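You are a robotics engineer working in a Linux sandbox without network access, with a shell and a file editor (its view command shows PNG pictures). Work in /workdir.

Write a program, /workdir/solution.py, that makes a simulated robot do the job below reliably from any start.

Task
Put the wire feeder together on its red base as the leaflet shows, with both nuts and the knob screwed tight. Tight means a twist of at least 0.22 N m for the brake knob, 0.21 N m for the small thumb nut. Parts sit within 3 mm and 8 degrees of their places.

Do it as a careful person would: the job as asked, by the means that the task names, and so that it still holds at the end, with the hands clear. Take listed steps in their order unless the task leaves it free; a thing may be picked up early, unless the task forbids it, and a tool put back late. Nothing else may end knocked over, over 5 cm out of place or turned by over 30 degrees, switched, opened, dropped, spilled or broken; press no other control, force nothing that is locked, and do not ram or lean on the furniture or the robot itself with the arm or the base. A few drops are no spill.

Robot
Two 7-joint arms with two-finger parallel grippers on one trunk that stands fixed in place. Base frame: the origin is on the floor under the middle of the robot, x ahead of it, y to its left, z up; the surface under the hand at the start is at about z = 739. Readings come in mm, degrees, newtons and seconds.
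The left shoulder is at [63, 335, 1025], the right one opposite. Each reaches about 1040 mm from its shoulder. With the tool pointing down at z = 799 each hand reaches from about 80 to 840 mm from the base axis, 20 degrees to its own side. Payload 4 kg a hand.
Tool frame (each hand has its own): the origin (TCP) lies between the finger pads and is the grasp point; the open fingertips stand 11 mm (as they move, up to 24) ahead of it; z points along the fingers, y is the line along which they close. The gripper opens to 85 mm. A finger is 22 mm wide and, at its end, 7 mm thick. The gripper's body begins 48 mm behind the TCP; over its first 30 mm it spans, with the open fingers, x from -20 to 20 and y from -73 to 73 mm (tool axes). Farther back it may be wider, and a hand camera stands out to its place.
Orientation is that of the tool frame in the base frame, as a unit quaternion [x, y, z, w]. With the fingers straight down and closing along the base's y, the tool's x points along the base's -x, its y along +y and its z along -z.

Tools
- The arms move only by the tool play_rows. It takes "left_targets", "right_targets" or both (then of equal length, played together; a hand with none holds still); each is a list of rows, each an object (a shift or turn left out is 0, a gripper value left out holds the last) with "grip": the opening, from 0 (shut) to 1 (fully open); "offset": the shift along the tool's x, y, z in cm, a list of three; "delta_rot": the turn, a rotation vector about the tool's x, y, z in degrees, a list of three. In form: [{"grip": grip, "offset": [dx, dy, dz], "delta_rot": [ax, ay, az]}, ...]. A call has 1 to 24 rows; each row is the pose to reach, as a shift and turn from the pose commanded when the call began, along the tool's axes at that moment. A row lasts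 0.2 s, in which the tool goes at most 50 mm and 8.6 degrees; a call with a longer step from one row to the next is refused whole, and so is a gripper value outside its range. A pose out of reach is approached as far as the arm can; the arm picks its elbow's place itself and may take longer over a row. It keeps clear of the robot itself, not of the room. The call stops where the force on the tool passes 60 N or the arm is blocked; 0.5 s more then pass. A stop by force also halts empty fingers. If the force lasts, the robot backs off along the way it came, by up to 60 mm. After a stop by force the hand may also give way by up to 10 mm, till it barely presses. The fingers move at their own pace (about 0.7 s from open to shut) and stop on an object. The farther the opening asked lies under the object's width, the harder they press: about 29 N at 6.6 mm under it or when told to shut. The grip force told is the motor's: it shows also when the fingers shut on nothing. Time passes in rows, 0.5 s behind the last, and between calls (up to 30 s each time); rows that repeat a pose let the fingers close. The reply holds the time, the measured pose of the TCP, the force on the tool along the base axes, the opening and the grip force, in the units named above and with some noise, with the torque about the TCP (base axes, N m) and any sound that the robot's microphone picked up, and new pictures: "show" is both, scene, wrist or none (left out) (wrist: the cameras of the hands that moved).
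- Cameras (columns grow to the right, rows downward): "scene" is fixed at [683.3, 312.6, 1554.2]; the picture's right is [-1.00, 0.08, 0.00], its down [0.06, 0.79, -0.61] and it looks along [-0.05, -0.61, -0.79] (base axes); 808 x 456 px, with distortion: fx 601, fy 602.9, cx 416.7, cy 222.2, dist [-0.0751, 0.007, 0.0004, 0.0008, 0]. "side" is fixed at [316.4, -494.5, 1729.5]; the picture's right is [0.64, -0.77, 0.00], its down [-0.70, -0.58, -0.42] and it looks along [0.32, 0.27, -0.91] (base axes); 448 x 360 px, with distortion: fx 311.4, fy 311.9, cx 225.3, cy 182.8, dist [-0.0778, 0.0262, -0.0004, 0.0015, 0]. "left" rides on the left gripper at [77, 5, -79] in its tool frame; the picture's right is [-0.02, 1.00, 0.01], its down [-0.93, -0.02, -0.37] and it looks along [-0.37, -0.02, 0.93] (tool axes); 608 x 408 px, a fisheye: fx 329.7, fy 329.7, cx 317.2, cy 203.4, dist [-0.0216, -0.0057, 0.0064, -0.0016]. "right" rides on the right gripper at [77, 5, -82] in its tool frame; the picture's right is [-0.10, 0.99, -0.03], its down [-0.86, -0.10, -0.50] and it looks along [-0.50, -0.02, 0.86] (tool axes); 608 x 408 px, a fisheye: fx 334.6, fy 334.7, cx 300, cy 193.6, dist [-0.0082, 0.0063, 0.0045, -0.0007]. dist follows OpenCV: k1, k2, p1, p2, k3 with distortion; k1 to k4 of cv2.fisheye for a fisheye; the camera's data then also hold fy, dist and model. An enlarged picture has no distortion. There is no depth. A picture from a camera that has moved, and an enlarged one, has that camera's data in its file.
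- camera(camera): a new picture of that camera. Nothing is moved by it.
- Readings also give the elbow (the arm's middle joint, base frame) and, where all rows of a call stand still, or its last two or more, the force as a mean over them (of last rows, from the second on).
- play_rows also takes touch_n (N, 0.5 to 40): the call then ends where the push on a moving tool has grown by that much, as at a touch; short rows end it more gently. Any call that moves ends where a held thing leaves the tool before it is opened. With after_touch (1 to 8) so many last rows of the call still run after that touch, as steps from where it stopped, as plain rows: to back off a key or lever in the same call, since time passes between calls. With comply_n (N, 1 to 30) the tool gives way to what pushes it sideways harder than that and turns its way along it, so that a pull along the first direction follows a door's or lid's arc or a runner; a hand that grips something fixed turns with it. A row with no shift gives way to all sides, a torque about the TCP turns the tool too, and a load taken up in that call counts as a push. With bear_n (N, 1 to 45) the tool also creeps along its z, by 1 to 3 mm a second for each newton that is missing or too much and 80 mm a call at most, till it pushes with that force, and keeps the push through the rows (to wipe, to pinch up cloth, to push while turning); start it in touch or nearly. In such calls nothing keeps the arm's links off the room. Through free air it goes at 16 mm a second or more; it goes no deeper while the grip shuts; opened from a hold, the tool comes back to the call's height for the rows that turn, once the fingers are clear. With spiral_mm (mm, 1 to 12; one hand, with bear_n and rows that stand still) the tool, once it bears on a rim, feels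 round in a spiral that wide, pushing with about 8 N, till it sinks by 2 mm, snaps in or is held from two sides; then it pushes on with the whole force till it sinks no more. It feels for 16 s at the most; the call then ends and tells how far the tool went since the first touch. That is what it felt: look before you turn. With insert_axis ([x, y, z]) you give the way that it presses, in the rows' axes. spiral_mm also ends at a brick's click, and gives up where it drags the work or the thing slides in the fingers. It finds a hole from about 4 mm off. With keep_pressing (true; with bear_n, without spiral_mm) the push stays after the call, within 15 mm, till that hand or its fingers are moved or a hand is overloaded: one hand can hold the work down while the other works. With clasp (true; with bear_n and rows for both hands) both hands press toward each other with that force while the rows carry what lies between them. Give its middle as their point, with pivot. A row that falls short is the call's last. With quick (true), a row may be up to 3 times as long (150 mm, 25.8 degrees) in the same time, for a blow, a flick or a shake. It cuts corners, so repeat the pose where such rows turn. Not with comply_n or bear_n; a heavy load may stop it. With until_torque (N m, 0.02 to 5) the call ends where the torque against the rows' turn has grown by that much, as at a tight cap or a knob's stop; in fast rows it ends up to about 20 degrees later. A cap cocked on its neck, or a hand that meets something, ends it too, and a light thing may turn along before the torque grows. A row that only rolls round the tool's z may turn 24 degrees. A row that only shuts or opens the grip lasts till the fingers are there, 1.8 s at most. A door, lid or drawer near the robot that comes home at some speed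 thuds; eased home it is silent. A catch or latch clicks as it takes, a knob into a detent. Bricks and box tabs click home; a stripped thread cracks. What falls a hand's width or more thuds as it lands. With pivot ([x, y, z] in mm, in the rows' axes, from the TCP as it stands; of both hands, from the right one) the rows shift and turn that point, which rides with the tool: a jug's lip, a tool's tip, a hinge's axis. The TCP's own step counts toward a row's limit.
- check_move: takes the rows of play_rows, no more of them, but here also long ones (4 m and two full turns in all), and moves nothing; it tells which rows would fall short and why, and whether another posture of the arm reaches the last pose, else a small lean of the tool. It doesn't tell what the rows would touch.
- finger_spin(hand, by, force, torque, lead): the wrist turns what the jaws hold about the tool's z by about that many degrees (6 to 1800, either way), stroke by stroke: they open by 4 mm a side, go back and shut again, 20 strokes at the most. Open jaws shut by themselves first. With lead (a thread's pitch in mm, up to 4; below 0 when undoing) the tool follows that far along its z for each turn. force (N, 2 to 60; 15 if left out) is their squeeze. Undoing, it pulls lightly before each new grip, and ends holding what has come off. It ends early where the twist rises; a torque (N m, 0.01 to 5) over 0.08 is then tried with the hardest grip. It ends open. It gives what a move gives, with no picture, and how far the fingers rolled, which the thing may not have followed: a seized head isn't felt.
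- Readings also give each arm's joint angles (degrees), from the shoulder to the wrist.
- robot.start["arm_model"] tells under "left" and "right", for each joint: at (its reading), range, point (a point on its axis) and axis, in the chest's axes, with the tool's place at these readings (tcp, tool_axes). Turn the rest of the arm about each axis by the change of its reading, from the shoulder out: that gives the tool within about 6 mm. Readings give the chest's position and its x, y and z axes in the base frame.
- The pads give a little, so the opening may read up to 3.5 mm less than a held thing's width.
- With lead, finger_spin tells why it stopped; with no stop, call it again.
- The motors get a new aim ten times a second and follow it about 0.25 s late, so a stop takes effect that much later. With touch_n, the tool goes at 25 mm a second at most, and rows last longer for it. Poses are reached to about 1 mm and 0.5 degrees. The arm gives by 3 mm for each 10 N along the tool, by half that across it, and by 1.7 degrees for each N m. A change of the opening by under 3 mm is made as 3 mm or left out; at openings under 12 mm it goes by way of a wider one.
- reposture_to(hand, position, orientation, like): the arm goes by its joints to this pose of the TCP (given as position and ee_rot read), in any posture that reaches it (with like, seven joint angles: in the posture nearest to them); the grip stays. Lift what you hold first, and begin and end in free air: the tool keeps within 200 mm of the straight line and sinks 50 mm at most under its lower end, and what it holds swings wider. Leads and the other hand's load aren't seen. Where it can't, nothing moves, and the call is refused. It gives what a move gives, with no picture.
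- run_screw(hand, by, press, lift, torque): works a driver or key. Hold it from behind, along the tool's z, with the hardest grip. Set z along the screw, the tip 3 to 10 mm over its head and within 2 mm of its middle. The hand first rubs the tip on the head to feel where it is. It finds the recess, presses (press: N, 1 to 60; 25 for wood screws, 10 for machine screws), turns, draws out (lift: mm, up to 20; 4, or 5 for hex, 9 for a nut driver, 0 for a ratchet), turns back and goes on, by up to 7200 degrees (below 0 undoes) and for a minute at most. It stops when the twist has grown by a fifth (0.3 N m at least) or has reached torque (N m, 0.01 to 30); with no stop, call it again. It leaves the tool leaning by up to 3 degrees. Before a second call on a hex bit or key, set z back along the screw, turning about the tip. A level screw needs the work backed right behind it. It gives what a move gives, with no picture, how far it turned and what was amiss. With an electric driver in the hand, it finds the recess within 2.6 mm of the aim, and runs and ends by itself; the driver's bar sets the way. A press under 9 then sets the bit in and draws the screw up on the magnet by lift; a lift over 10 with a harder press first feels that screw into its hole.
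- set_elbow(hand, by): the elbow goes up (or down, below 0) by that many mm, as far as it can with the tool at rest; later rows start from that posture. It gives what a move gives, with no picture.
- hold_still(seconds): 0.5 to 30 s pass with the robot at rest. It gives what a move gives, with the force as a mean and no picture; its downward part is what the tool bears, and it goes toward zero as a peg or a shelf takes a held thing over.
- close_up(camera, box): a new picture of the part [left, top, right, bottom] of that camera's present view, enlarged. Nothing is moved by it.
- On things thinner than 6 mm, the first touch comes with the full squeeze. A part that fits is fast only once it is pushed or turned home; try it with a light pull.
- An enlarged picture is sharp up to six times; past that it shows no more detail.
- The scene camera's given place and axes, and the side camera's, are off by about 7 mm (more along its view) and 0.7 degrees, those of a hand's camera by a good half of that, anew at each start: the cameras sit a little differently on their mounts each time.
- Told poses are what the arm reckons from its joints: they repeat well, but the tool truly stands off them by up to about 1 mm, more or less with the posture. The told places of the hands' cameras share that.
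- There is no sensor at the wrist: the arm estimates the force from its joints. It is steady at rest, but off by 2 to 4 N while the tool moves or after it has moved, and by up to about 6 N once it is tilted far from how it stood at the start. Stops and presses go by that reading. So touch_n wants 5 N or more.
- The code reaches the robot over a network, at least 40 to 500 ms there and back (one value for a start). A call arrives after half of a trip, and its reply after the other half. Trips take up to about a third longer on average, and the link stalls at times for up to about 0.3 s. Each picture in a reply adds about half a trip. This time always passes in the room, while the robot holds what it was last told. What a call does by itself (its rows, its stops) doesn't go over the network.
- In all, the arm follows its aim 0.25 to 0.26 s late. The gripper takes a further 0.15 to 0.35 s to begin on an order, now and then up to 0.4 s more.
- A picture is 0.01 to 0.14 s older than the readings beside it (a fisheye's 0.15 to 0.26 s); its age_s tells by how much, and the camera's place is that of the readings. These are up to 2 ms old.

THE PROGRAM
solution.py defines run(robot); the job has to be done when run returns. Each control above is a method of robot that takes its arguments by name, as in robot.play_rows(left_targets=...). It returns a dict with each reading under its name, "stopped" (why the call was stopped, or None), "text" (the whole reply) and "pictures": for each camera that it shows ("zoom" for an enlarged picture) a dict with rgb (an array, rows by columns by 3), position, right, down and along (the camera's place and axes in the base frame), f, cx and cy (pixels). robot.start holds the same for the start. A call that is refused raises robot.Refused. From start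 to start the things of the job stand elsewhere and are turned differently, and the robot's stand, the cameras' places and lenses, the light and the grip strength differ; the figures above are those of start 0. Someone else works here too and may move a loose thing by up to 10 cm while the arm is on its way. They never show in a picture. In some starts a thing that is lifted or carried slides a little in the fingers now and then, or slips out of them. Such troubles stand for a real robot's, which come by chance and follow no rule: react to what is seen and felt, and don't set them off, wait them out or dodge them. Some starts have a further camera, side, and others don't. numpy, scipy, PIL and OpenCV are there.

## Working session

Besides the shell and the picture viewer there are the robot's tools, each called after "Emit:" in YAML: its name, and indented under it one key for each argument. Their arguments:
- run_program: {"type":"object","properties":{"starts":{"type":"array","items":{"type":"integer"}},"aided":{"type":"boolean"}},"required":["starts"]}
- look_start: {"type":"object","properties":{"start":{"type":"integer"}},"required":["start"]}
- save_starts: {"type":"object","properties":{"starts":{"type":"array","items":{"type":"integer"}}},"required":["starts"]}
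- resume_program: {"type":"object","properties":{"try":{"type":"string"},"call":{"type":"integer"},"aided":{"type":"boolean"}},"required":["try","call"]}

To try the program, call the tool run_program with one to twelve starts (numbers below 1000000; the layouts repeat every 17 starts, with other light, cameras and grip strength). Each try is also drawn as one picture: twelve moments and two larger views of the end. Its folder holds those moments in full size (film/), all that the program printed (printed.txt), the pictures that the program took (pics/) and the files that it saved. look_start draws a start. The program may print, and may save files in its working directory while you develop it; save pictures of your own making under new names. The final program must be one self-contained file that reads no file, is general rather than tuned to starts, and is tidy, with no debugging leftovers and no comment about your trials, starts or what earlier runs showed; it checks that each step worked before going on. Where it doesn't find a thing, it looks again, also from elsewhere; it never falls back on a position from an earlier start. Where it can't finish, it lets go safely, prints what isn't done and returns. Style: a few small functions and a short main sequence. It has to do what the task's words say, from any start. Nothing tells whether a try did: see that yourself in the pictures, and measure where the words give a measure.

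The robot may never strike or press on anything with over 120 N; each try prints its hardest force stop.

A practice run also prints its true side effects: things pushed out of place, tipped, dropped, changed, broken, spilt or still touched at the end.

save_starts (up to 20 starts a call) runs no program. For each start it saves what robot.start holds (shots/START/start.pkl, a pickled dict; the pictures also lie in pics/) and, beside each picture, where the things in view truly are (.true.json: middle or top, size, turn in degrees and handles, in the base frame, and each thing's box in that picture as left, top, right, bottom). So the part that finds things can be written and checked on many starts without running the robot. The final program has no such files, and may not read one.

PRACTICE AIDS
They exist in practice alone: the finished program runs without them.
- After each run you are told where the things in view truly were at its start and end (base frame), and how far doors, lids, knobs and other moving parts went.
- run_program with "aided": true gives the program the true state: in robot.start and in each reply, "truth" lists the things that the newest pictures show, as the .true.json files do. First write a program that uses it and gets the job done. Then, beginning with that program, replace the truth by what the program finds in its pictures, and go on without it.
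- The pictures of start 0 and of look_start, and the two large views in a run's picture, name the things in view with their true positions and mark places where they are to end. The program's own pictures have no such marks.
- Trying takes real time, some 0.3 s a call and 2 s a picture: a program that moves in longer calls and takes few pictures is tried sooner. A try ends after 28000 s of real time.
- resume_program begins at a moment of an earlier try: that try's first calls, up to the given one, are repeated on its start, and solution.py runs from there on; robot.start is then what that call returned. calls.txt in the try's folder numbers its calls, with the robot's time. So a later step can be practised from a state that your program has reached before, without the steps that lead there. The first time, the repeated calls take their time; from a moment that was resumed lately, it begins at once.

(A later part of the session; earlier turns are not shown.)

```bash
cd /workdir && cat src/90_planning.py src/92_handling.py src/99_main.py; cat dev/dbg.py dev/mess.py dev/build.sh; cat /tmp/cfg.py
```

```text
# ---------------------------------------------------------------- choosing a grip

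HOVER = 50.0
TILTS = (0, 10, -10, 20, -20, 28, 35, -35, 42, 48, -42, 55, 60, 64)


@dataclass
class Hold:
    """A way to take a part. `load` is the part in the tool's frame once the fingers are shut."""
    T: np.ndarray
    tilt: float
    opening: float
    width: float
    load: Part

    def tool(self, part_pose):
        return part_pose @ inv(self.load.T)

    def leaves_room(self, part, obstacles):
        """Whether the shutting fingers keep the part off its neighbours."""
        before, after = (obstacles.distances(points, 5).min() for points in (part.points, moved(self.T, self.load.points)))
        return after > before - 0.5


def room_at(hand, obstacles, T, opening):
    """The free space for the hand as it comes straight down to T."""
    ends = T, lifted(T, HOVER)
    if any(hand.posture(end) is None for end in ends):
        return -math.inf
    return min(obstacles.room(end, hand_points(round(opening))) for end in ends)


def grips(hand, part, tilts, makeshift):
    """All grips on a part with what speaks against each, the plainest first.

    Only a makeshift grip is higher than usual or off the middle, or shoves or turns the part as it shuts.
    """
    kind, tall, outward = part.kind, part.top - part.bottom, hand.outward(part.T[:, 3])
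    heights = [tall / 2] if part.way_up < 1 else {max(kind.toe, 3), max(kind.toe, tall - 7, 3)} if makeshift else [kind.toe]
    disc = kind.round and part.way_up
    if disc:
        headings = outward + np.arange(-135, 136, 5)
    else:
        headings = bearing(part.T[:, 0 if part.way_up else 2]) + np.arange(0, 360, 90 if part.way_up else 180)
    offsets = (0, -45, 45) if makeshift and kind.half[0] > 60 else [0]
    shoves = (0, -10, 10) if makeshift and disc else [0]
    skews = range(-24, 25, 8) if makeshift and not disc else [0]
    options = np.array(list(itertools.product(headings, tilts, heights, offsets, shoves, skews, (14, 8))))
    flaws = abs(wrapped(options - (outward, 0, 0, 0, 0, 0, 14))) / (60, 15, 8, 30, 5, 8, 2.5)
    return sorted(zip(flaws.sum(1) + flaws[:, 0] * flaws[:, 1], options.tolist()))


def hold_by(part, heading, tilt, height, offset, shove, skew, play):
    points = part.points
    square = tool_pose((*moved(part.T, (offset, 0, 0))[:2], part.bottom + height), heading)
    shut, shoved = (square @ pose((0, shove, 0), (0, 0, turn)) for turn in (skew, skew / 2))
    between, width = moved(inv(shut), points), np.ptp(points @ square[:3, 1])
    corner = np.sign(tilt) * max(0, 11 - (height - 1.5) / max(abs(math.sin(math.radians(tilt))), 1e-6))
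    lean = pose(turn=(0, tilt, 0)) @ pose((corner, 0, -fingertip(width)))
    opening = 2 * abs(between[abs(between[:, 0]) < 14, 1]).max() + play
    return Hold(shut @ lean, tilt, opening, width, Part(part.kind, inv(shut @ lean) @ shoved @ inv(square) @ part.T))


def holds(hand, obstacles, part, tilts, makeshift=False):
    """The ways to grip a part, the best first."""
    found = []
    for flaws, grip in grips(hand, part, tilts, makeshift):
        while found and found[-1][0] >= AMPLE - flaws:
            yield found.pop()[1]
        hold = hold_by(part, *grip)
        room = room_at(hand, obstacles, hold.T, hold.opening) if hold.opening <= FULLY_OPEN else 0
        if room >= SCANT and hold.leaves_room(part, obstacles):
            found = sorted(found + [(room - flaws, hold)], key=lambda item: item[0])
    yield from (hold for _, hold in reversed(found))


def over_base(bench, kind):
    """How far over its seat a part clears everything on the base."""
    return (82 - kind.seat) * bench.scale


def seating(bench, hold, seat):
    """Of the turns in which the part fits its seat, the best for the hand; None if it can manage none."""
    hand, kind, obstacles, found = bench.hand, hold.load.kind, bench.obstacles(), []
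    turns = (0,) if kind.holes else (0, 180)
    if kind.round:
        turns = bearing(bench.base[:, 0]) - bearing(hold.tool(bench.base @ seat)[:, 0]) + np.arange(0, 360, 15)
    for turn in turns:
        T = hold.tool(bench.base @ seat @ pose(turn=(0, 0, turn)))
        if hand.posture(T) is not None and hand.posture(lifted(T, over_base(bench, kind))) is not None:
            room, roll = obstacles.room(T, hand_points(round(hold.width + 4))), hand.posture(T)[6]
            found.append((-abs(roll - STROKE / 3) if kind.pitch else min(room, 6) - abs(roll) / 120, turn))
    return seat @ pose(turn=(0, 0, max(found)[1])) if found else None


def direct_hold(bench, obstacles, part, seat):
    upright = holds(bench.hand, obstacles, part, [0]) if part.way_up == 1 else []
    return next((hold for hold in itertools.islice(upright, 8) if seating(bench, hold, seat) is not None), None)


def free_spots(bench, obstacles, hold):
    """A few roomy places on the table for a held part, well within reach and not far out of its way."""
    spots = block(np.arange(max(bench.front, 400), 750, 10), np.arange(-650, 200, 10), [bench.table + 10])
    spots = spots[abs(norm(spots[:, :2] - bench.hand.shoulder[:2], axis=1) - 560) < 120]
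    spots = spots[bench.off_plate(spots)]
    detour = norm(spots - hold.T[:3, 3], axis=1) + norm(spots - bench.base[:3, 3], axis=1)
    room = obstacles.distances(spots, hold.load.kind.half.max() + 55) - 0.05 * detour
    for _ in range(10):
        best = spots[room.argmax()]
        room[norm(spots - best, axis=1) < 60] = -math.inf
        yield best[:2]


def set_downs(bench, obstacles, hold, tilt):
    """Poses in which a held part can be set down with the tool at this tilt."""
    shape = np.concatenate([hold.load.points, finger_blocks(hold.width)[0] + (0, 0, 1)])
    for turn, spot in itertools.product((0, -20, 20, -45, 45, -80, 80, -120, 120), free_spots(bench, obstacles, hold)):
        T = tool_pose((0, 0, 0), bench.hand.outward(spot) + turn, tilt)
        T = nudged(T, (*(spot - (T @ hold.load.T)[:2, 3]), bench.table + 0.3 - moved(T, shape)[:, 2].min()))
        placed = Part(hold.load.kind, T @ hold.load.T)
        if room_at(bench.hand, obstacles, T, hold.opening) > 8 and obstacles.distances(placed.points, 30).min() > 20:
            yield placed


def turn_over(bench, obstacles, part):
    """A hold, and a pose to set the part down in, that turn it a quarter toward upright; None if there are none."""
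    for hold in holds(bench.hand, obstacles, part, (55, 48, -35, -42)) if part.way_up < 1 else ():
        tilt = hold.tilt - math.copysign(90, hold.tilt)
        if round((tool_pose((0, 0, 0), 0, tilt) @ hold.load.T)[2, 2]) > part.way_up:
            for placed in set_downs(bench, obstacles, hold, tilt):
                return hold, placed
    return None


def next_move(bench, part, seat):
    """How to take the part, and where to set it down for a better grip (None if it can go straight to its seat)."""
    obstacles = bench.obstacles(without=part)
    if hold := direct_hold(bench, obstacles, part, seat):
        return hold, None
    if move := turn_over(bench, obstacles, part):
        return move
    for hold in itertools.islice(holds(bench.hand, obstacles, part, TILTS, makeshift=True), 6):
        for placed in set_downs(bench, obstacles, hold, hold.tilt):
            if direct_hold(bench, obstacles, placed, seat) or turn_over(bench, obstacles, placed):
                return hold, placed
    bench.empty_places.append(part.T)
    raise Setback(f"the hand cannot get at the {part.kind.name}")


# ---------------------------------------------------------------- handling the parts

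STROKE = 180


def check_grip(bench):
    if not bench.holding:
        raise Setback(f"the {bench.hold.load.kind.name} is not in the fingers")


def check_load(bench):
    """Sees how far the part has slid in the fingers, and that it is still held straight."""
    hand, load = bench.hand, bench.hold.load
    view = hand.look(moved(hand.aim, load.points), 14)
    check_grip(bench)
    T, support = fit_outlines([view], Part(load.kind, view.tool @ load.T).outlines,
                              lambda x: view.tool @ nudged(load.T, (0, *x)), (0.3, 3), (32, 16, 8, 5))
    if support.mean() > 0.6:
        load.T = inv(view.tool) @ T
    if support.mean() <= 0.6 or load.top < fingertip(hand.width) - 1.5:
        raise Setback(f"the {load.kind.name} lies badly in the fingers")


def take(bench, part, hold):
    hand = bench.hand
    hand.glide_to(lifted(hold.T, part.top - part.bottom + 5), step=5, touch_n=12)
    if not hand.stopped:
        hand.glide_to(hold.T, step=4, rest=1, touch_n=12)
    if apart(hand.T, hold.T) > 2.5:
        raise Setback(f"the fingers met something over the {part.kind.name}")
    hand.grip(0)
    bench.loose.remove(part)
    bench.hold = hold
    check_grip(bench)
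    hand.glide_to(lifted(hold.T, HOVER if part.bottom < bench.table + 2 else 1.5 * HOVER), step=5, touch_n=12)
    check_grip(bench)
    if hand.stopped:
        hand.glide_to(hold.T, step=4, touch_n=12)
        let_go(bench, 7, HOVER)
        raise Setback(f"the {part.kind.name} is caught on something")


def let_go(bench, play, rise):
    bench.hand.grip(bench.hand.width + play)
    bench.hold = None
    bench.hand.glide_to(lifted(bench.hand.aim, rise), step=12)


def set_down(bench, placed):
    T = bench.hold.tool(placed.T)
    bench.travel(lifted(T, HOVER))
    check_grip(bench)
    bench.hand.glide_to(lifted(T, 8), step=5, touch_n=12)
    bench.hand.glide_to(T, step=2, rest=1, touch_n=8)
    let_go(bench, 10, HOVER)
    placed.T = lifted(placed.T, bench.table - placed.bottom)
    bench.loose.append(placed)


def fetch(bench, part, seat):
    """Gets the part into the hand so that it can go on its seat, by way of the table if need be."""
    settled = False
    for _ in range(14):
        hold, stopover = next_move(bench, part, seat)
        bench.travel(lifted(hold.T, HOVER), hold.opening)
        if not settled:
            settled = bench.inspect(part)
            continue
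        take(bench, part, hold)
        if stopover is None:
            return
        set_down(bench, stopover)
        part, settled = stopover, False
    raise Setback(f"no good grip on the {part.kind.name}")


def hover_over(bench, seat):
    """Brings the held part over its seat, and returns the tool's pose for the seat itself."""
    for _ in range(2):
        place = seating(bench, bench.hold, seat)
        if place is None:
            raise Setback("the seat is out of reach")
        bench.travel(lifted(bench.hold.tool(bench.base @ place), over_base(bench, bench.hold.load.kind)))
        check_grip(bench)
        if bench.check_base(seat):
            check_load(bench)
            return bench.hold.tool(bench.base @ place)
        bench.survey(None)
    raise Setback("the base is not where it was seen")


def put_on(bench, seat):
    """Lowers the held part to its seat, or to the start of its thread; returns the tool's height for the seat."""
    hand, kind = bench.hand, bench.hold.load.kind
    for _ in range(2):
        T = hover_over(bench, seat)
        home = T[2, 3]
        hand.glide_to(lifted(T, (kind.mouth - kind.seat) * bench.scale + 4), step=8, rest=4)
        for _ in range(4):
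            hand.level_to(home, step=1.5, rest=2, touch_n=7)
            check_grip(bench)
            if hand.T[2, 3] < home + kind.thread * bench.scale + 2.5:
                return home
            if not hand.feel_for_hole():
                break
        hand.level_to(home + over_base(bench, kind), step=5)
    raise Setback(f"the {kind.name} does not go on")


def rolling(angle, rows, sink=0.0):
    return [{"offset": [0, 0, round(sink * k / rows / 10, 2)], "delta_rot": [0, 0, round(angle * k / rows, 1)]}
            for k in range(1, rows + 1)]


def regrip(bench, heading, z):
    """Opens the fingers, rolls back to the heading at height z, and shuts them with the hardest grip."""
    hand = bench.hand
    back = rolling(wrapped(bearing(hand.aim[:, 0]) - heading + 90) - 90, 10, hand.aim[2, 3] - z)
    hand.play([{"grip": (bench.hold.width + 8) / FULLY_OPEN}] + back + [{**back[-1], "grip": 0}])
    check_grip(bench)


def screw_down(bench, home):
    """Runs a nut or knob down its thread and tightens it; True once it has met the asked twist again and again."""
    hand, kind, firm = bench.hand, bench.hold.load.kind, 0
    heading, lead = bearing(hand.aim[:, 0]), kind.pitch * STROKE / 360
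    for z in np.arange(hand.T[2, 3] - lead, home - 2 * lead, -lead).clip(min=home):
        hand.play(rolling(STROKE, 9, hand.aim[2, 3] - z))
        regrip(bench, heading, z)
    for _ in range(24):
        hand.play(rolling(STROKE - 20, 20), until_torque=kind.twist)
        firm += hand.stopped is not None
        regrip(bench, heading, home)
        hand.play(rolling(20, 20))
        if firm == 6:
            return True
        regrip(bench, heading, home)
    return False


def sits(bench, kind, seat):
    """Whether a part that was let go is seen down on its seat."""
    bench.check_base(seat)
    part = Part(kind, bench.base @ seat)
    view = bench.hand.look(part.points, 18)
    T, support = fit_outlines([view], part.outlines, lambda x: lifted(part.T, x[0]), (3,), (24, 12, 6))
    return support.max() + colour_likeness([view], part) > 0.8 and T[2, 3] < part.T[2, 3] + 4.5


def fit_part(bench, kind, place):
    """Puts one part on the base; False if it was screwed on but can't be shown to be home and tight."""
    parts = [part for part in bench.loose if part.kind is kind]
    if not parts:
        raise Setback(f"no {kind.name} is in sight")
    seat = pose((*place, kind.seat + kind.half[2]))
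    fetch(bench, min(parts, key=lambda part: norm(part.T[:3, 3] - bench.hand.shoulder) - 100 * part.bottom), seat)
    home = put_on(bench, seat)
    tight = not kind.pitch or screw_down(bench, home)
    let_go(bench, 7, over_base(bench, kind))
    seated = sits(bench, kind, seat)
    if not seated and not kind.pitch:
        raise Setback(f"the {kind.name} is not seen on its seat")
    bench.fitted.append(Part(kind, seat))
    return tight and seated


# ---------------------------------------------------------------- the job

ATTEMPTS = 8

def free_hand(bench):
    """Draws the hand up after a setback; what it still holds is set down on the table."""
    hand = bench.hand
    if not bench.holding:
        bench.hold = None
    hand.level_to(max(hand.aim[2, 3], TABLE_GUESS + 120), step=5, touch_n=15)
    if bench.hold:
        placed = next(set_downs(bench, bench.obstacles(), bench.hold, bench.hold.tilt), None)
        if placed is None:
            raise Setback("there is no room to set it down")
        set_down(bench, placed)


def persist(bench, kind, place):
    """One step of the leaflet, begun anew with a fresh look after each setback."""
    mishaps = set()
    for _ in range(ATTEMPTS):
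        try:
            if mishaps or bench.base is None:
                free_hand(bench)
                bench.survey(kind, mishaps)
            return fit_part(bench, kind, place)
        except Setback as setback:
            print(f"Setback: {setback}.")
            mishaps.add(tuple(bench.hand.T[:2, 3].round(-2)))
    raise Setback(f"the {kind.name} could not be fitted")


def withdraw(bench):
    hand = bench.hand
    with contextlib.suppress(Setback):
        free_hand(bench)
    if bench.holding:
        hand.level_to(TABLE_GUESS, step=5, touch_n=8)
        let_go(bench, 10, 2 * HOVER)
    with contextlib.suppress(Setback):
        bench.retire()


def run(robot):
    bench = Bench(Hand(robot, "right"))
    not_done = [(kind, place) for kind in LEAFLET for place in kind.places]
    try:
        Hand(robot, "left").park()
        for step in list(not_done):
            if persist(bench, *step):
                not_done.remove(step)
    except Setback as setback:
        print(f"Giving up: {setback}.")
    withdraw(bench)
    print("Not done: " + ", ".join(kind.name for kind, _ in not_done) if not_done else "The feeder is put together and tight.")


# ================= DEBUG WRAPPERS (development only)
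import time as _time, traceback as _tb, pickle as _pk
np.set_printoptions(suppress=True, linewidth=220, precision=2)
_S = {"n": 0, "t": 0, "log": None, "truth": None, "sup": None}
def _log(*a):
    if _S["log"] is None: _S["log"] = open("log.txt", "w")
    print(f"c{_S['n']} z{len(_LOOKS) - 1}", *" ".join(map(str, a)).replace("[ ", "[").split(" "), file=_S["log"], flush=True) if "Traceback" in str(a) else print(f"c{_S['n']} z{len(_LOOKS) - 1}", " ".join(" ".join(map(str, a)).split()).replace("[ ", "[").replace(" ]", "]"), file=_S["log"], flush=True)
def _rv(T): return Rotation.from_matrix(T[:3, :3] / norm(T[:3, 0])).as_rotvec(degrees=True)
class _Robot:
    def __init__(s, r): s._r = r; s.start = r.start; s.Refused = r.Refused
    def __getattr__(s, name):
        f = getattr(s._r, name)
        def g(**k):
            try: rep = f(**k)
            except s.Refused as e:
                _log("REFUSED", name, str(e)[:300], _S["rep"]["right_joint angles"], np.array(k.get("like", [])), np.array(k.get("position", []))); raise
            _S["n"] += 1; _S["t"] = rep.get("time", _S["t"]); _S["rep"] = rep
            if rep.get("truth"): _S["truth"] = rep["truth"]
            if rep.get("stopped"): _log("   stop:", name, str(rep["stopped"])[:160], np.array(rep["right_position"]), np.array(rep["right_wrist_force"]))
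            for line in rep["text"].splitlines():
                if "sound" in line.lower() or "heard" in line.lower(): _log("   SOUND", line[:160])
            b = _S.get("bench")
            if b is not None and hasattr(b, "walls") and "right_elbow" in rep:
                d = b.walls[0] @ (*rep["right_elbow"][:2], 1)
                if d < _S.get("elbow", 110) - 5: _S["elbow"] = d; _log("   ELBOW near wall", round(d), rep["right_elbow"], rep["right_joint angles"])
            return rep
        return g
def _wrap(owner, name, after=None, before=None):
    f = owner[name] if isinstance(owner, dict) else getattr(owner, name)
    def g(*a, **k):
        pre = before(*a, **k) if before else None
        r = f(*a, **k)
        if after: after(r, pre, *a, **k)
        return r
    owner.__setitem__(name, g) if isinstance(owner, dict) else setattr(owner, name, g)
_G = globals()
_wrap(_G, "fit_outlines", lambda r, p, *a, **k: (_S.__setitem__("sup", r[1]), _S.setdefault("sups", []).append(r[1])))
_wrap(Bench, "__init__", lambda r, p, b, *a: _S.__setitem__("bench", b))
_wrap(Bench, "survey", lambda r, p, b, *a: _log("survey base", b.base[:3, 3], round(bearing(b.base[:, 0]), 2), round(b.scale, 4), "parts",
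      " ".join(f"{q.kind.name.split()[-1]}({q.T[0,3]:.0f},{q.T[1,3]:.0f}){'' if q.way_up == 1 else '!'}{'' if q.bottom < b.table + 2 else f'^{q.bottom - b.table:.0f}'}" for q in sorted(b.loose, key=lambda q: LEAFLET.index(q.kind)))))
def _pre_inspect(b, q): _S["sups"] = []; return q.T.copy()
_wrap(Bench, "inspect", lambda r, p, b, q: _log("  inspect", q.T[:2, 3], "moved", (q.T - p)[:2, 3], "up", q.way_up, "sup", *sorted(_S["sups"], key=lambda s: -s.mean())[:1], r), _pre_inspect)
_wrap(Bench, "check_base", lambda r, p, b, *a: _log("  base d", (b.base - p)[:2, 3], round(bearing(b.base[:, 0]) - bearing(p[:, 0]), 2), "sup", _S["sup"], r), lambda b, *a: b.base.copy())
_wrap(_G, "check_load", lambda r, p, b: _log("  load d", (b.hold.load.T - p)[:3, 3], _rv(b.hold.load.T @ inv(p)), "sup", _S["sup"], "w", round(b.hand.width - b.hold.width, 1), r), lambda b: b.hold.load.T.copy())
_wrap(_G, "take", None, lambda b, q, h: _log("  take tilt", h.tilt, "open", round(h.opening - h.width, 1), "q", b.hand.posture(h.T).round()))
_wrap(_G, "set_down", None, lambda b, q: _log("  set_down", q.T[:3, 3], q.way_up))
_wrap(_G, "put_on", lambda r, p, b, *a: _log("  put_on: over seat", round(b.hand.T[2, 3] - r, 2)))
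_wrap(_G, "regrip", None, lambda b, *a: _log("    stroke", _S["rep"]["right_ft_torque"][2], "z", round(b.hand.T[2, 3], 1), "F", _S["rep"]["right_wrist_force"], "w", b.hand.width, _S["rep"]["right_gripper_force"], "q", b.hand.joints))
_wrap(_G, "screw_down", lambda r, p, *a: _log("  screwed", r, "calls", _S["n"] - p, "grip", _S["rep"]["right_gripper_force"]), lambda *a: _S["n"])
_wrap(_G, "fit_outlines", lambda r, p, *a, **k: _S.__setitem__("fitT", r[0]))
_wrap(_G, "sits", lambda r, p, b, k, seat: _log("  height", np.round(_S["fitT"][2, 3] - (b.base @ seat)[2, 3], 2), "sup", _S["sup"], r))
_wrap(_G, "fit_part", None, lambda b, k, pl: _log(k.name.upper(), pl))
_Sinit = Setback.__init__
Setback.__init__ = lambda s, m: (_log("SETBACK", m, *_S.get("sups", [])[-2:]), _Sinit(s, m))[1]
def _near(p, r=12):
    t = _S["rep"].get("truth") or []; t = t["things"] if isinstance(t, dict) else t
    return [x for x in t if norm(np.array(x["centre"]) - p) < r and x["name"] != "feeder base"]
def _true_load(r, p, b):
    for x in _near(moved(b.hand.T, p[:3, 3]), 15): _log(".true load", moved(inv(b.hand.T), x["centre"]) - p[:3, 3], "tilt", x["tilt"])
_wrap(_G, "check_load", _true_load, lambda b: b.hold.load.T.copy())
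_LOOKS = []
def _glide(r, p, h, T, **k):
    import sys
    _log(".glide", sys._getframe(2).f_code.co_name, "off", (h.T - T)[:3, 3], "rot", _rv(h.T @ inv(T)), "F", _S["rep"]["right_wrist_force"], "q3", h.joints[2])
_wrap(Hand, "glide_to", _glide)
def _save_state(b, k, pl):
    pk = lambda L: [(LEAFLET.index(q.kind), q.T) for q in L]
    d = dict(b.__dict__, loose=pk(b.loose), fitted=pk(b.fitted), hold=None, hand={a: v for a, v in b.hand.__dict__.items() if a != "robot"})
    if b.base is not None: d["others"] = b.others.astype(np.float32); _pk.dump(d, open(f"state{_S['n']}.pkl", "wb"))
_wrap(_G, "fit_part", None, _save_state)
def _note_look(v, p, h, *a):
    import sys
    f = sys._getframe(2); b = _S["bench"]; L = f.f_locals
    pk = lambda q: (LEAFLET.index(q.kind), q.T.copy()) if q is not None else None
    _LOOKS.append(dict(why=f.f_code.co_name, call=_S["n"], width=h.width, correction=h.correction, tint=h.tint, doubt=h.doubt, base=b.base, part=pk(L.get("part")), seat=L.get("seat"),
                       load=pk(b.hold.load) if b.hold else None, fitted=[pk(q) for q in b.fitted], truth=_S["rep"].get("truth")))
_wrap(Hand, "look", _note_look)
_run = run
def run(robot):
    t0 = _time.process_time()
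    _pk.dump(robot.start, open("start.pkl", "wb"))
    try: _run(_Robot(robot))
    except Exception: _log("CRASH", _tb.format_exc()); print(_tb.format_exc()[-900:])
    b = _S.get("bench")
    if b is not None and b.base is not None: _pk.dump((b.base, b.hand.correction), open("cal.pkl", "wb"))
    _pk.dump(_LOOKS, open("looks.pkl", "wb"))
    _log("END cpu", round(_time.process_time() - t0), "fitted", len(b.fitted) if b else None)
    print("fitted", len(b.fitted), "calls", _S["n"], "time", _S["t"])

# ---- development only: lays parts on other faces / lets them fall on the base, to practise the recovery
_fit = fit_part; _messed = set(); _rng = None
def _turn(bench, part, want):
    for _ in range(2):
        ob = bench.obstacles(without=part); move = None
        for hold in holds(bench.hand, ob, part, (55, 48, -35, -42)):
            tilt = hold.tilt - math.copysign(90, hold.tilt)
            if round((tool_pose((0, 0, 0), 0, tilt) @ hold.load.T)[2, 2]) == want:
                placed = next(set_downs(bench, ob, hold, tilt), None)
                if placed: move = hold, placed; break
        if not move: return None
        bench.travel(lifted(hold.T, HOVER), hold.opening)
        if _ == 0: bench.inspect(part)
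    take(bench, part, hold); set_down(bench, placed); return placed
def fit_part(bench, kind, place):
    global _rng
    _rng = _rng or np.random.default_rng(int(bench.base[0, 3] * 1000))
    parts = [p for p in bench.loose if p.kind is kind]
    if (kind, place) not in _messed and parts:
        _messed.add((kind, place)); part = min(parts, key=lambda p: norm(p.T[:3, 3] - bench.hand.shoulder))
        if _rng.random() < _P / len(kind.places) ** 0.7:
            how = _rng.choice([h for h in _HOW if h == "base" or (h == "side" and len(kind.faces) > 1) or (h == "over" and (kind.collar or not kind.holes))] or [None])
            if how: _log("MESS", how)
            if how == "base":
                seat = pose((*place, kind.seat + kind.half[2])); fetch(bench, part, seat)
                xy = _rng.uniform((-130, -52), (130, 52)); _log("MESS at", xy)
                T = lifted(bench.hold.tool(bench.base @ seating(bench, bench.hold, seat)), over_base(bench, kind))
                bench.travel(nudged(T, bench.base[:3, :2] @ (xy - place))); bench.hand.grip(85); bench.hold = None; raise Setback("mess")
            elif how:
                part = _turn(bench, part, 0)
                if part and how == "over": _turn(bench, part, -1)
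                raise Setback("mess")
    return _fit(bench, kind, place)
#!/bin/sh
# usage: build.sh [extra files appended after src]
cd /workdir; cat src/*.py > dev/sol.py; cat src/*.py "$@" > solution.py
_P=0.9; _HOW=["side","side","over"]
```

```bash
cd /workdir && dev/build.sh dev/dbg.py && ls runs | tail -30 && ls dev data
```

```text
015_start9
016_start0
017_start0
018_start0
018_start1
018_start2
018_start3
019_start1
019_start10
019_start13
019_start14
019_start3
019_start4
019_start5
019_start7
020_start10
020_start13
020_start21
020_start22
020_start23
020_start24
020_start25
020_start3
021_start25
022_start25
023_start25
024_start25
025_start25
025_start26
025_start28
data:
0
1
10
11
12
13
14
15
16
2
3
4
5
6
7
8
9
all.pkl
bench0.pkl
bench1.pkl
bench10.pkl
bench11.pkl
bench12.pkl
bench13.pkl
bench14.pkl
bench15.pkl
bench16.pkl
bench2.pkl
bench3.pkl
bench4.pkl
bench5.pkl
bench6.pkl
bench7.pkl
bench8.pkl
bench9.pkl
cloud0.npy
cloud1.npy
cloud10.npy
cloud11.npy
cloud12.npy
cloud13.npy
cloud14.npy
cloud15.npy
cloud16.npy
cloud2.npy
cloud3.npy
cloud4.npy
cloud5.npy
cloud6.npy
cloud7.npy
cloud8.npy
cloud9.npy
m0.pkl
m1.pkl
m10.pkl
m11.pkl
m12.pkl
m13.pkl
m14.pkl
m15.pkl
m16.pkl
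m2.pkl
m3.pkl
m4.pkl
m5.pkl
m6.pkl
m7.pkl
m8.pkl
m9.pkl
relief1.pkl
relief11.pkl
relief13.pkl

dev:
ba0.py
ba1.py
both.sh
build.sh
cal0.npy
dbg.py
dims.py
ed.py
fitlib.py
knurl.py
lg.py
mech.py
mess.py
mont.py
nutz.py
off.py
p_survey.py
parts0.pkl
probe_lib.py
resume.py
sol.py
t_depth.py
t_dims.py
t_insp.py
t_load.py
t_map.py
t_ov.py
t_parts.py
t_plan.py
t_relief.py
t_seat.py
t_show.py
t_sight.py
t_stat.py
t_why.py
truth.py
z.py
```

Emit:
run_program:
  starts: [29,32,33,43,45,34]

```text
start 29: the program ran to its end; ended at 1499 s after 820 calls; force stops 0; side effects: none; picture: runs/026_start29/film.png
truly, at the start (base frame, mm): feeder base middle [621.0, -288.0, 779.0], turned -107.0 degrees; cork brake ring middle [514.0, -336.0, 749.0], turned -32.0 degrees; feed spool middle [756.0, -158.0, 759.0], turned -20.0 degrees; wide pressure ring middle [527.0, -87.0, 749.0], turned 65.0 degrees; brass bush middle [476.0, -474.0, 749.0], turned 149.0 degrees; grooved roller middle [695.0, -564.0, 750.0], turned -90.0 degrees; brass bush middle [792.0, -631.0, 749.0], turned -127.0 degrees; grooved roller middle [670.0, -660.0, 750.0], turned 156.0 degrees; brass bush middle [716.0, -256.0, 749.0], turned 94.0 degrees; grooved roller middle [473.0, -378.0, 750.0], turned -118.0 degrees; brass bush middle [738.0, -13.0, 749.0], turned -6.0 degrees; grooved roller middle [652.0, -10.0, 750.0], turned 84.0 degrees; brass bush middle [452.0, -321.0, 749.0], turned -121.0 degrees; grooved roller middle [565.0, -622.0, 750.0], turned 96.0 degrees; wire guide middle [847.0, -142.0, 760.0], turned -88.0 degrees; wire guide middle [728.0, -347.0, 760.0], turned 157.0 degrees
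truly, at the end (base frame, mm): feeder base middle [620.0, -289.0, 779.0], turned -107.0 degrees; cork brake ring middle [514.0, -336.0, 749.0], turned -32.0 degrees; feed spool middle [756.0, -158.0, 759.0], turned -20.0 degrees; wide pressure ring middle [527.0, -87.0, 749.0], turned 65.0 degrees; brass bush middle [605.0, -301.0, 759.0], turned -149.0 degrees; grooved roller middle [594.0, -338.0, 769.0], turned 11.0 degrees; brass bush middle [609.0, -362.0, 759.0], turned -121.0 degrees; grooved roller middle [609.0, -362.0, 769.0], turned 152.0 degrees; grooved roller middle [632.0, -289.0, 769.0], turned -114.0 degrees; brass bush middle [594.0, -337.0, 759.0], turned -19.0 degrees; grooved roller middle [620.0, -325.0, 769.0], turned 165.0 degrees; brass bush middle [631.0, -289.0, 759.0], turned -124.0 degrees; grooved roller middle [605.0, -301.0, 769.0], turned 65.0 degrees; wire guide middle [586.0, -399.0, 770.0], turned -107.0 degrees; wire guide middle [633.0, -247.0, 770.0], turned -107.0 degrees; roller cover middle [560.0, -291.0, 767.0], turned -23.0 degrees
Setback: the arm was stopped: stopped (right hand): the held thing left the tool; the commanded pose is now the measured one.
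Setback: the arm was stopped: stopped (right hand): the held thing left the tool; the commanded pose is now the measured one.
Setback: the arm was stopped: stopped (right hand): the held thing left the tool; the commanded pose is now the measured one.
Setback: the red base is not in sight.
Setback: the red base is not in sight.
Setback: the red base is not in sight.
Setback: the red base is not in sight.
Setback: the red base is not in sight.
Setback: the red base is not in sight.
Setback: the red base is not in sight.
Giving up: the cover could not be fitted.
Not done: cover, thumb nut, thumb nut, cork ring, spool, pressure ring, brake knob
fitted 12 calls 820 time 1498.5

start 32: the program ran to its end; ended at 2117 s after 807 calls; force stops 0; side effects: none; picture: runs/026_start32/film.png
truly, at the start (base frame, mm): feeder base middle [622.0, -195.0, 783.0], turned -89.0 degrees; cork brake ring middle [869.0, 70.0, 750.0], turned -14.0 degrees; feed spool middle [557.0, 119.0, 761.0], turned -83.0 degrees; wide pressure ring middle [525.0, 28.0, 750.0], turned -109.0 degrees; brass bush middle [771.0, -392.0, 751.0], turned 45.0 degrees; grooved roller middle [477.0, -132.0, 752.0], turned 80.0 degrees; brass bush middle [715.0, -47.0, 751.0], turned -92.0 degrees; grooved roller middle [597.0, -3.0, 752.0], turned -26.0 degrees; brass bush middle [397.0, -416.0, 751.0], turned 85.0 degrees; grooved roller middle [705.0, -156.0, 752.0], turned 114.0 degrees; brass bush middle [681.0, -422.0, 751.0], turned -87.0 degrees; grooved roller middle [461.0, -233.0, 752.0], turned -175.0 degrees; brass bush middle [653.0, -377.0, 751.0], turned 100.0 degrees; grooved roller middle [598.0, -483.0, 752.0], turned 152.0 degrees; wire guide middle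 [520.0, -116.0, 763.0], turned 168.0 degrees; wire guide middle [659.0, 35.0, 763.0], turned -87.0 degrees
truly, at the end (base frame, mm): feeder base middle [618.0, -194.0, 783.0], turned -90.0 degrees; cork brake ring middle [618.0, -96.0, 761.0], turned 5.0 degrees; feed spool middle [618.0, -96.0, 781.0], turned -80.0 degrees; wide pressure ring middle [618.0, -97.0, 801.0], turned -117.0 degrees; grooved roller middle [607.0, -212.0, 773.0], turned 134.0 degrees; brass bush middle [607.0, -253.0, 761.0], turned -85.0 degrees; grooved roller middle [607.0, -253.0, 773.0], turned 18.0 degrees; brass bush middle [630.0, -191.0, 761.0], turned 118.0 degrees; grooved roller middle [631.0, -274.0, 773.0], turned 71.0 degrees; brass bush middle [607.0, -212.0, 761.0], turned -19.0 degrees; grooved roller middle [630.0, -191.0, 773.0], turned -174.0 degrees; brass bush middle [630.0, -232.0, 761.0], turned 90.0 degrees; grooved roller middle [631.0, -233.0, 773.0], turned 93.0 degrees; wire guide middle [618.0, -146.0, 774.0], turned -90.0 degrees; wire guide middle [619.0, -319.0, 774.0], turned -90.0 degrees; roller cover middle [613.0, -232.0, 784.0], turned -90.0 degrees
Setback: the brass bush is not in the fingers.
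Setback: the thumb nut does not go on.
The feeder is put together and tight.
fitted 19 calls 807 time 2116.3

start 33: the program ran to its end; ended at 1548 s after 707 calls; force stops 0; side effects: none; picture: runs/026_start33/film.png
truly, at the start (base frame, mm): feeder base middle [549.0, -204.0, 783.0], turned -75.0 degrees; cork brake ring middle [612.0, -484.0, 750.0], turned 115.0 degrees; feed spool middle [637.0, -35.0, 761.0], turned -16.0 degrees; wide pressure ring middle [674.0, -201.0, 750.0], turned -37.0 degrees; brass bush middle [744.0, -85.0, 750.0], turned -162.0 degrees; grooved roller middle [697.0, 96.0, 751.0], turned 32.0 degrees; brass bush middle [522.0, 118.0, 750.0], turned -119.0 degrees; grooved roller middle [667.0, -286.0, 751.0], turned 56.0 degrees; brass bush middle [628.0, -428.0, 750.0], turned 64.0 degrees; grooved roller middle [567.0, -446.0, 751.0], turned 150.0 degrees; brass bush middle [478.0, -528.0, 750.0], turned -45.0 degrees; grooved roller middle [744.0, -188.0, 751.0], turned -24.0 degrees; brass bush middle [748.0, -429.0, 750.0], turned -30.0 degrees; grooved roller middle [389.0, -80.0, 751.0], turned 1.0 degrees; wire guide middle [712.0, -280.0, 763.0], turned -142.0 degrees; wire guide middle [723.0, 24.0, 763.0], turned 4.0 degrees
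truly, at the end (base frame, mm): feeder base middle [548.0, -203.0, 783.0], turned -76.0 degrees; cork brake ring middle [524.0, -107.0, 760.0], turned 160.0 degrees; feed spool middle [524.0, -107.0, 781.0], turned 16.0 degrees; wide pressure ring middle [523.0, -107.0, 801.0], turned -22.0 degrees; brass bush middle [580.0, -279.0, 761.0], turned 180.0 degrees; grooved roller middle [581.0, -279.0, 772.0], turned -18.0 degrees; brass bush middle [569.0, -238.0, 761.0], turned -151.0 degrees; grooved roller middle [569.0, -238.0, 772.0], turned -8.0 degrees; brass bush middle [541.0, -224.0, 761.0], turned 3.0 degrees; grooved roller middle [541.0, -224.0, 772.0], turned -108.0 degrees; brass bush middle [559.0, -197.0, 761.0], turned -75.0 degrees; grooved roller middle [551.0, -265.0, 772.0], turned -71.0 degrees; brass bush middle [552.0, -265.0, 761.0], turned 158.0 degrees; grooved roller middle [560.0, -197.0, 772.0], turned -22.0 degrees; wire guide middle [536.0, -156.0, 773.0], turned -76.0 degrees; wire guide middle [580.0, -327.0, 773.0], turned -75.0 degrees
The feeder is put together and tight.
fitted 19 calls 707 time 1547.8

start 43: the program ran to its end; ended at 1846 s after 816 calls; force stops 1, the hardest at 60 N; side effects: none; picture: runs/026_start43/film.png
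truly, at the start (base frame, mm): feeder base middle [624.0, -157.0, 769.0], turned -110.0 degrees; cork brake ring middle [770.0, 198.0, 737.0], turned 9.0 degrees; feed spool middle [495.0, 183.0, 748.0], turned -151.0 degrees; wide pressure ring middle [600.0, -421.0, 737.0], turned 39.0 degrees; brass bush middle [634.0, 140.0, 738.0], turned 26.0 degrees; grooved roller middle [690.0, 196.0, 739.0], turned 176.0 degrees; brass bush middle [796.0, -299.0, 738.0], turned -90.0 degrees; grooved roller middle [460.0, -396.0, 739.0], turned -104.0 degrees; brass bush middle [723.0, -371.0, 738.0], turned 15.0 degrees; grooved roller middle [769.0, -127.0, 739.0], turned 52.0 degrees; brass bush middle [788.0, -167.0, 738.0], turned 21.0 degrees; grooved roller middle [458.0, -282.0, 739.0], turned -70.0 degrees; brass bush middle [598.0, -377.0, 738.0], turned -148.0 degrees; grooved roller middle [672.0, -373.0, 739.0], turned 143.0 degrees; wire guide middle [463.0, 35.0, 750.0], turned -76.0 degrees; wire guide middle [574.0, 41.0, 750.0], turned 30.0 degrees
truly, at the end (base frame, mm): feeder base middle [625.0, -156.0, 769.0], turned -111.0 degrees; cork brake ring middle [658.0, -68.0, 747.0], turned -4.0 degrees; feed spool middle [658.0, -68.0, 766.0], turned -176.0 degrees; wide pressure ring middle [658.0, -69.0, 786.0], turned 69.0 degrees; brass bush middle [595.0, -206.0, 748.0], turned -4.0 degrees; grooved roller middle [609.0, -232.0, 759.0], turned 86.0 degrees; brass bush middle [623.0, -195.0, 748.0], turned -99.0 degrees; grooved roller middle [609.0, -168.0, 759.0], turned -40.0 degrees; brass bush middle [608.0, -168.0, 748.0], turned 57.0 degrees; grooved roller middle [594.0, -205.0, 759.0], turned 90.0 degrees; grooved roller middle [637.0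, -158.0, 759.0], turned -68.0 degrees; brass bush middle [637.0, -158.0, 748.0], turned -68.0 degrees; grooved roller middle [623.0, -195.0, 759.0], turned -129.0 degrees; wire guide middle [641.0, -113.0, 760.0], turned -111.0 degrees; wire guide middle [583.0, -269.0, 760.0], turned 69.0 degrees; roller cover middle [608.0, -189.0, 769.0], turned -111.0 degrees
Setback: the pressure ring is not in the fingers.
The feeder is put together and tight.
fitted 19 calls 816 time 1845.9

start 45: the program ran to its end; ended at 2340 s after 1006 calls; force stops 0; side effects: none; picture: runs/026_start45/film.png
truly, at the start (base frame, mm): feeder base middle [595.0, -152.0, 769.0], turned -97.0 degrees; cork brake ring middle [731.0, -130.0, 736.0], turned -93.0 degrees; feed spool middle [512.0, 157.0, 747.0], turned 9.0 degrees; wide pressure ring middle [421.0, -22.0, 736.0], turned -124.0 degrees; brass bush middle [500.0, -282.0, 737.0], turned 24.0 degrees; grooved roller middle [774.0, -474.0, 738.0], turned 5.0 degrees; brass bush middle [434.0, -178.0, 737.0], turned 44.0 degrees; grooved roller middle [753.0, -306.0, 738.0], turned 87.0 degrees; brass bush middle [447.0, -327.0, 737.0], turned -178.0 degrees; grooved roller middle [750.0, -82.0, 738.0], turned 69.0 degrees; brass bush middle [803.0, -509.0, 737.0], turned -36.0 degrees; grooved roller middle [829.0, 90.0, 738.0], turned 104.0 degrees; brass bush middle [627.0, -477.0, 737.0], turned -88.0 degrees; grooved roller middle [721.0, -387.0, 738.0], turned -114.0 degrees; wire guide middle [770.0, 82.0, 749.0], turned 29.0 degrees; wire guide middle [449.0, -89.0, 749.0], turned 180.0 degrees
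truly, at the end (base frame, mm): feeder base middle [587.0, -152.0, 769.0], turned -99.0 degrees; cork brake ring middle [603.0, -56.0, 747.0], turned -66.0 degrees; feed spool middle [602.0, -56.0, 767.0], turned -2.0 degrees; wide pressure ring middle [602.0, -56.0, 787.0], turned -144.0 degrees; brass bush middle [593.0, -192.0, 747.0], turned 24.0 degrees; grooved roller middle [592.0, -192.0, 759.0], turned -101.0 degrees; brass bush middle [572.0, -168.0, 747.0], turned 73.0 degrees; grooved roller middle [572.0, -168.0, 759.0], turned -159.0 degrees; brass bush middle [599.0, -151.0, 747.0], turned -157.0 degrees; grooved roller middle [566.0, -209.0, 759.0], turned 93.0 degrees; brass bush middle [586.0, -233.0, 747.0], turned -17.0 degrees; grooved roller middle [586.0, -233.0, 759.0], turned 38.0 degrees; brass bush middle [566.0, -209.0, 747.0], turned -53.0 degrees; grooved roller middle [599.0, -152.0, 759.0], turned -88.0 degrees; wire guide middle [567.0, -275.0, 760.0], turned 81.0 degrees; wire guide middle [594.0, -105.0, 760.0], turned -99.0 degrees
Setback: the roller is not in the fingers.
Setback: the thumb nut does not go on.
Setback: the thumb nut does not go on.
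Setback: the arm was stopped: stopped (right hand): the held thing left the tool; the commanded pose is now the measured one.
The feeder is put together and tight.
fitted 19 calls 1006 time 2340.2

start 34: the program ran to its end; ended at 1430 s after 688 calls; force stops 0; side effects: none; picture: runs/026_start34/film.png
truly, at the start (base frame, mm): feeder base middle [590.0, -281.0, 776.0], turned -102.0 degrees; cork brake ring middle [347.0, -423.0, 744.0], turned 24.0 degrees; feed spool middle [472.0, -200.0, 754.0], turned 144.0 degrees; wide pressure ring middle [725.0, -140.0, 744.0], turned -93.0 degrees; brass bush middle [898.0, -39.0, 744.0], turned 69.0 degrees; grooved roller middle [709.0, -262.0, 745.0], turned -45.0 degrees; brass bush middle [601.0, -31.0, 744.0], turned 10.0 degrees; grooved roller middle [727.0, -512.0, 745.0], turned 156.0 degrees; brass bush middle [640.0, -75.0, 744.0], turned 81.0 degrees; grooved roller middle [633.0, -592.0, 745.0], turned 120.0 degrees; brass bush middle [473.0, -509.0, 744.0], turned -50.0 degrees; grooved roller middle [602.0, -559.0, 745.0], turned -139.0 degrees; brass bush middle [838.0, -50.0, 744.0], turned -97.0 degrees; grooved roller middle [498.0, -540.0, 745.0], turned 80.0 degrees; wire guide middle [725.0, -18.0, 756.0], turned 47.0 degrees; wire guide middle [720.0, -185.0, 756.0], turned -156.0 degrees
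truly, at the end (base frame, mm): feeder base middle [588.0, -279.0, 776.0], turned -102.0 degrees; cork brake ring middle [609.0, -186.0, 754.0], turned 59.0 degrees; feed spool middle [609.0, -186.0, 773.0], turned 159.0 degrees; wide pressure ring middle [609.0, -186.0, 793.0], turned -91.0 degrees; brass bush middle [583.0, -358.0, 754.0], turned 53.0 degrees; grooved roller middle [565.0, -333.0, 765.0], turned 11.0 degrees; brass bush middle [573.0, -294.0, 754.0], turned 29.0 degrees; grooved roller middle [583.0, -358.0, 765.0], turned 149.0 degrees; brass bush middle [592.0, -319.0, 754.0], turned 60.0 degrees; grooved roller middle [591.0, -319.0, 765.0], turned 57.0 degrees; brass bush middle [600.0, -279.0, 754.0], turned -24.0 degrees; grooved roller middle [573.0, -294.0, 765.0], turned -114.0 degrees; brass bush middle [565.0, -333.0, 754.0], turned -100.0 degrees; grooved roller middle [600.0, -279.0, 765.0], turned 108.0 degrees; wire guide middle [562.0, -398.0, 766.0], turned 78.0 degrees; wire guide middle [598.0, -234.0, 766.0], turned -102.0 degrees
The feeder is put together and tight.
fitted 19 calls 688 time 1430.3
```

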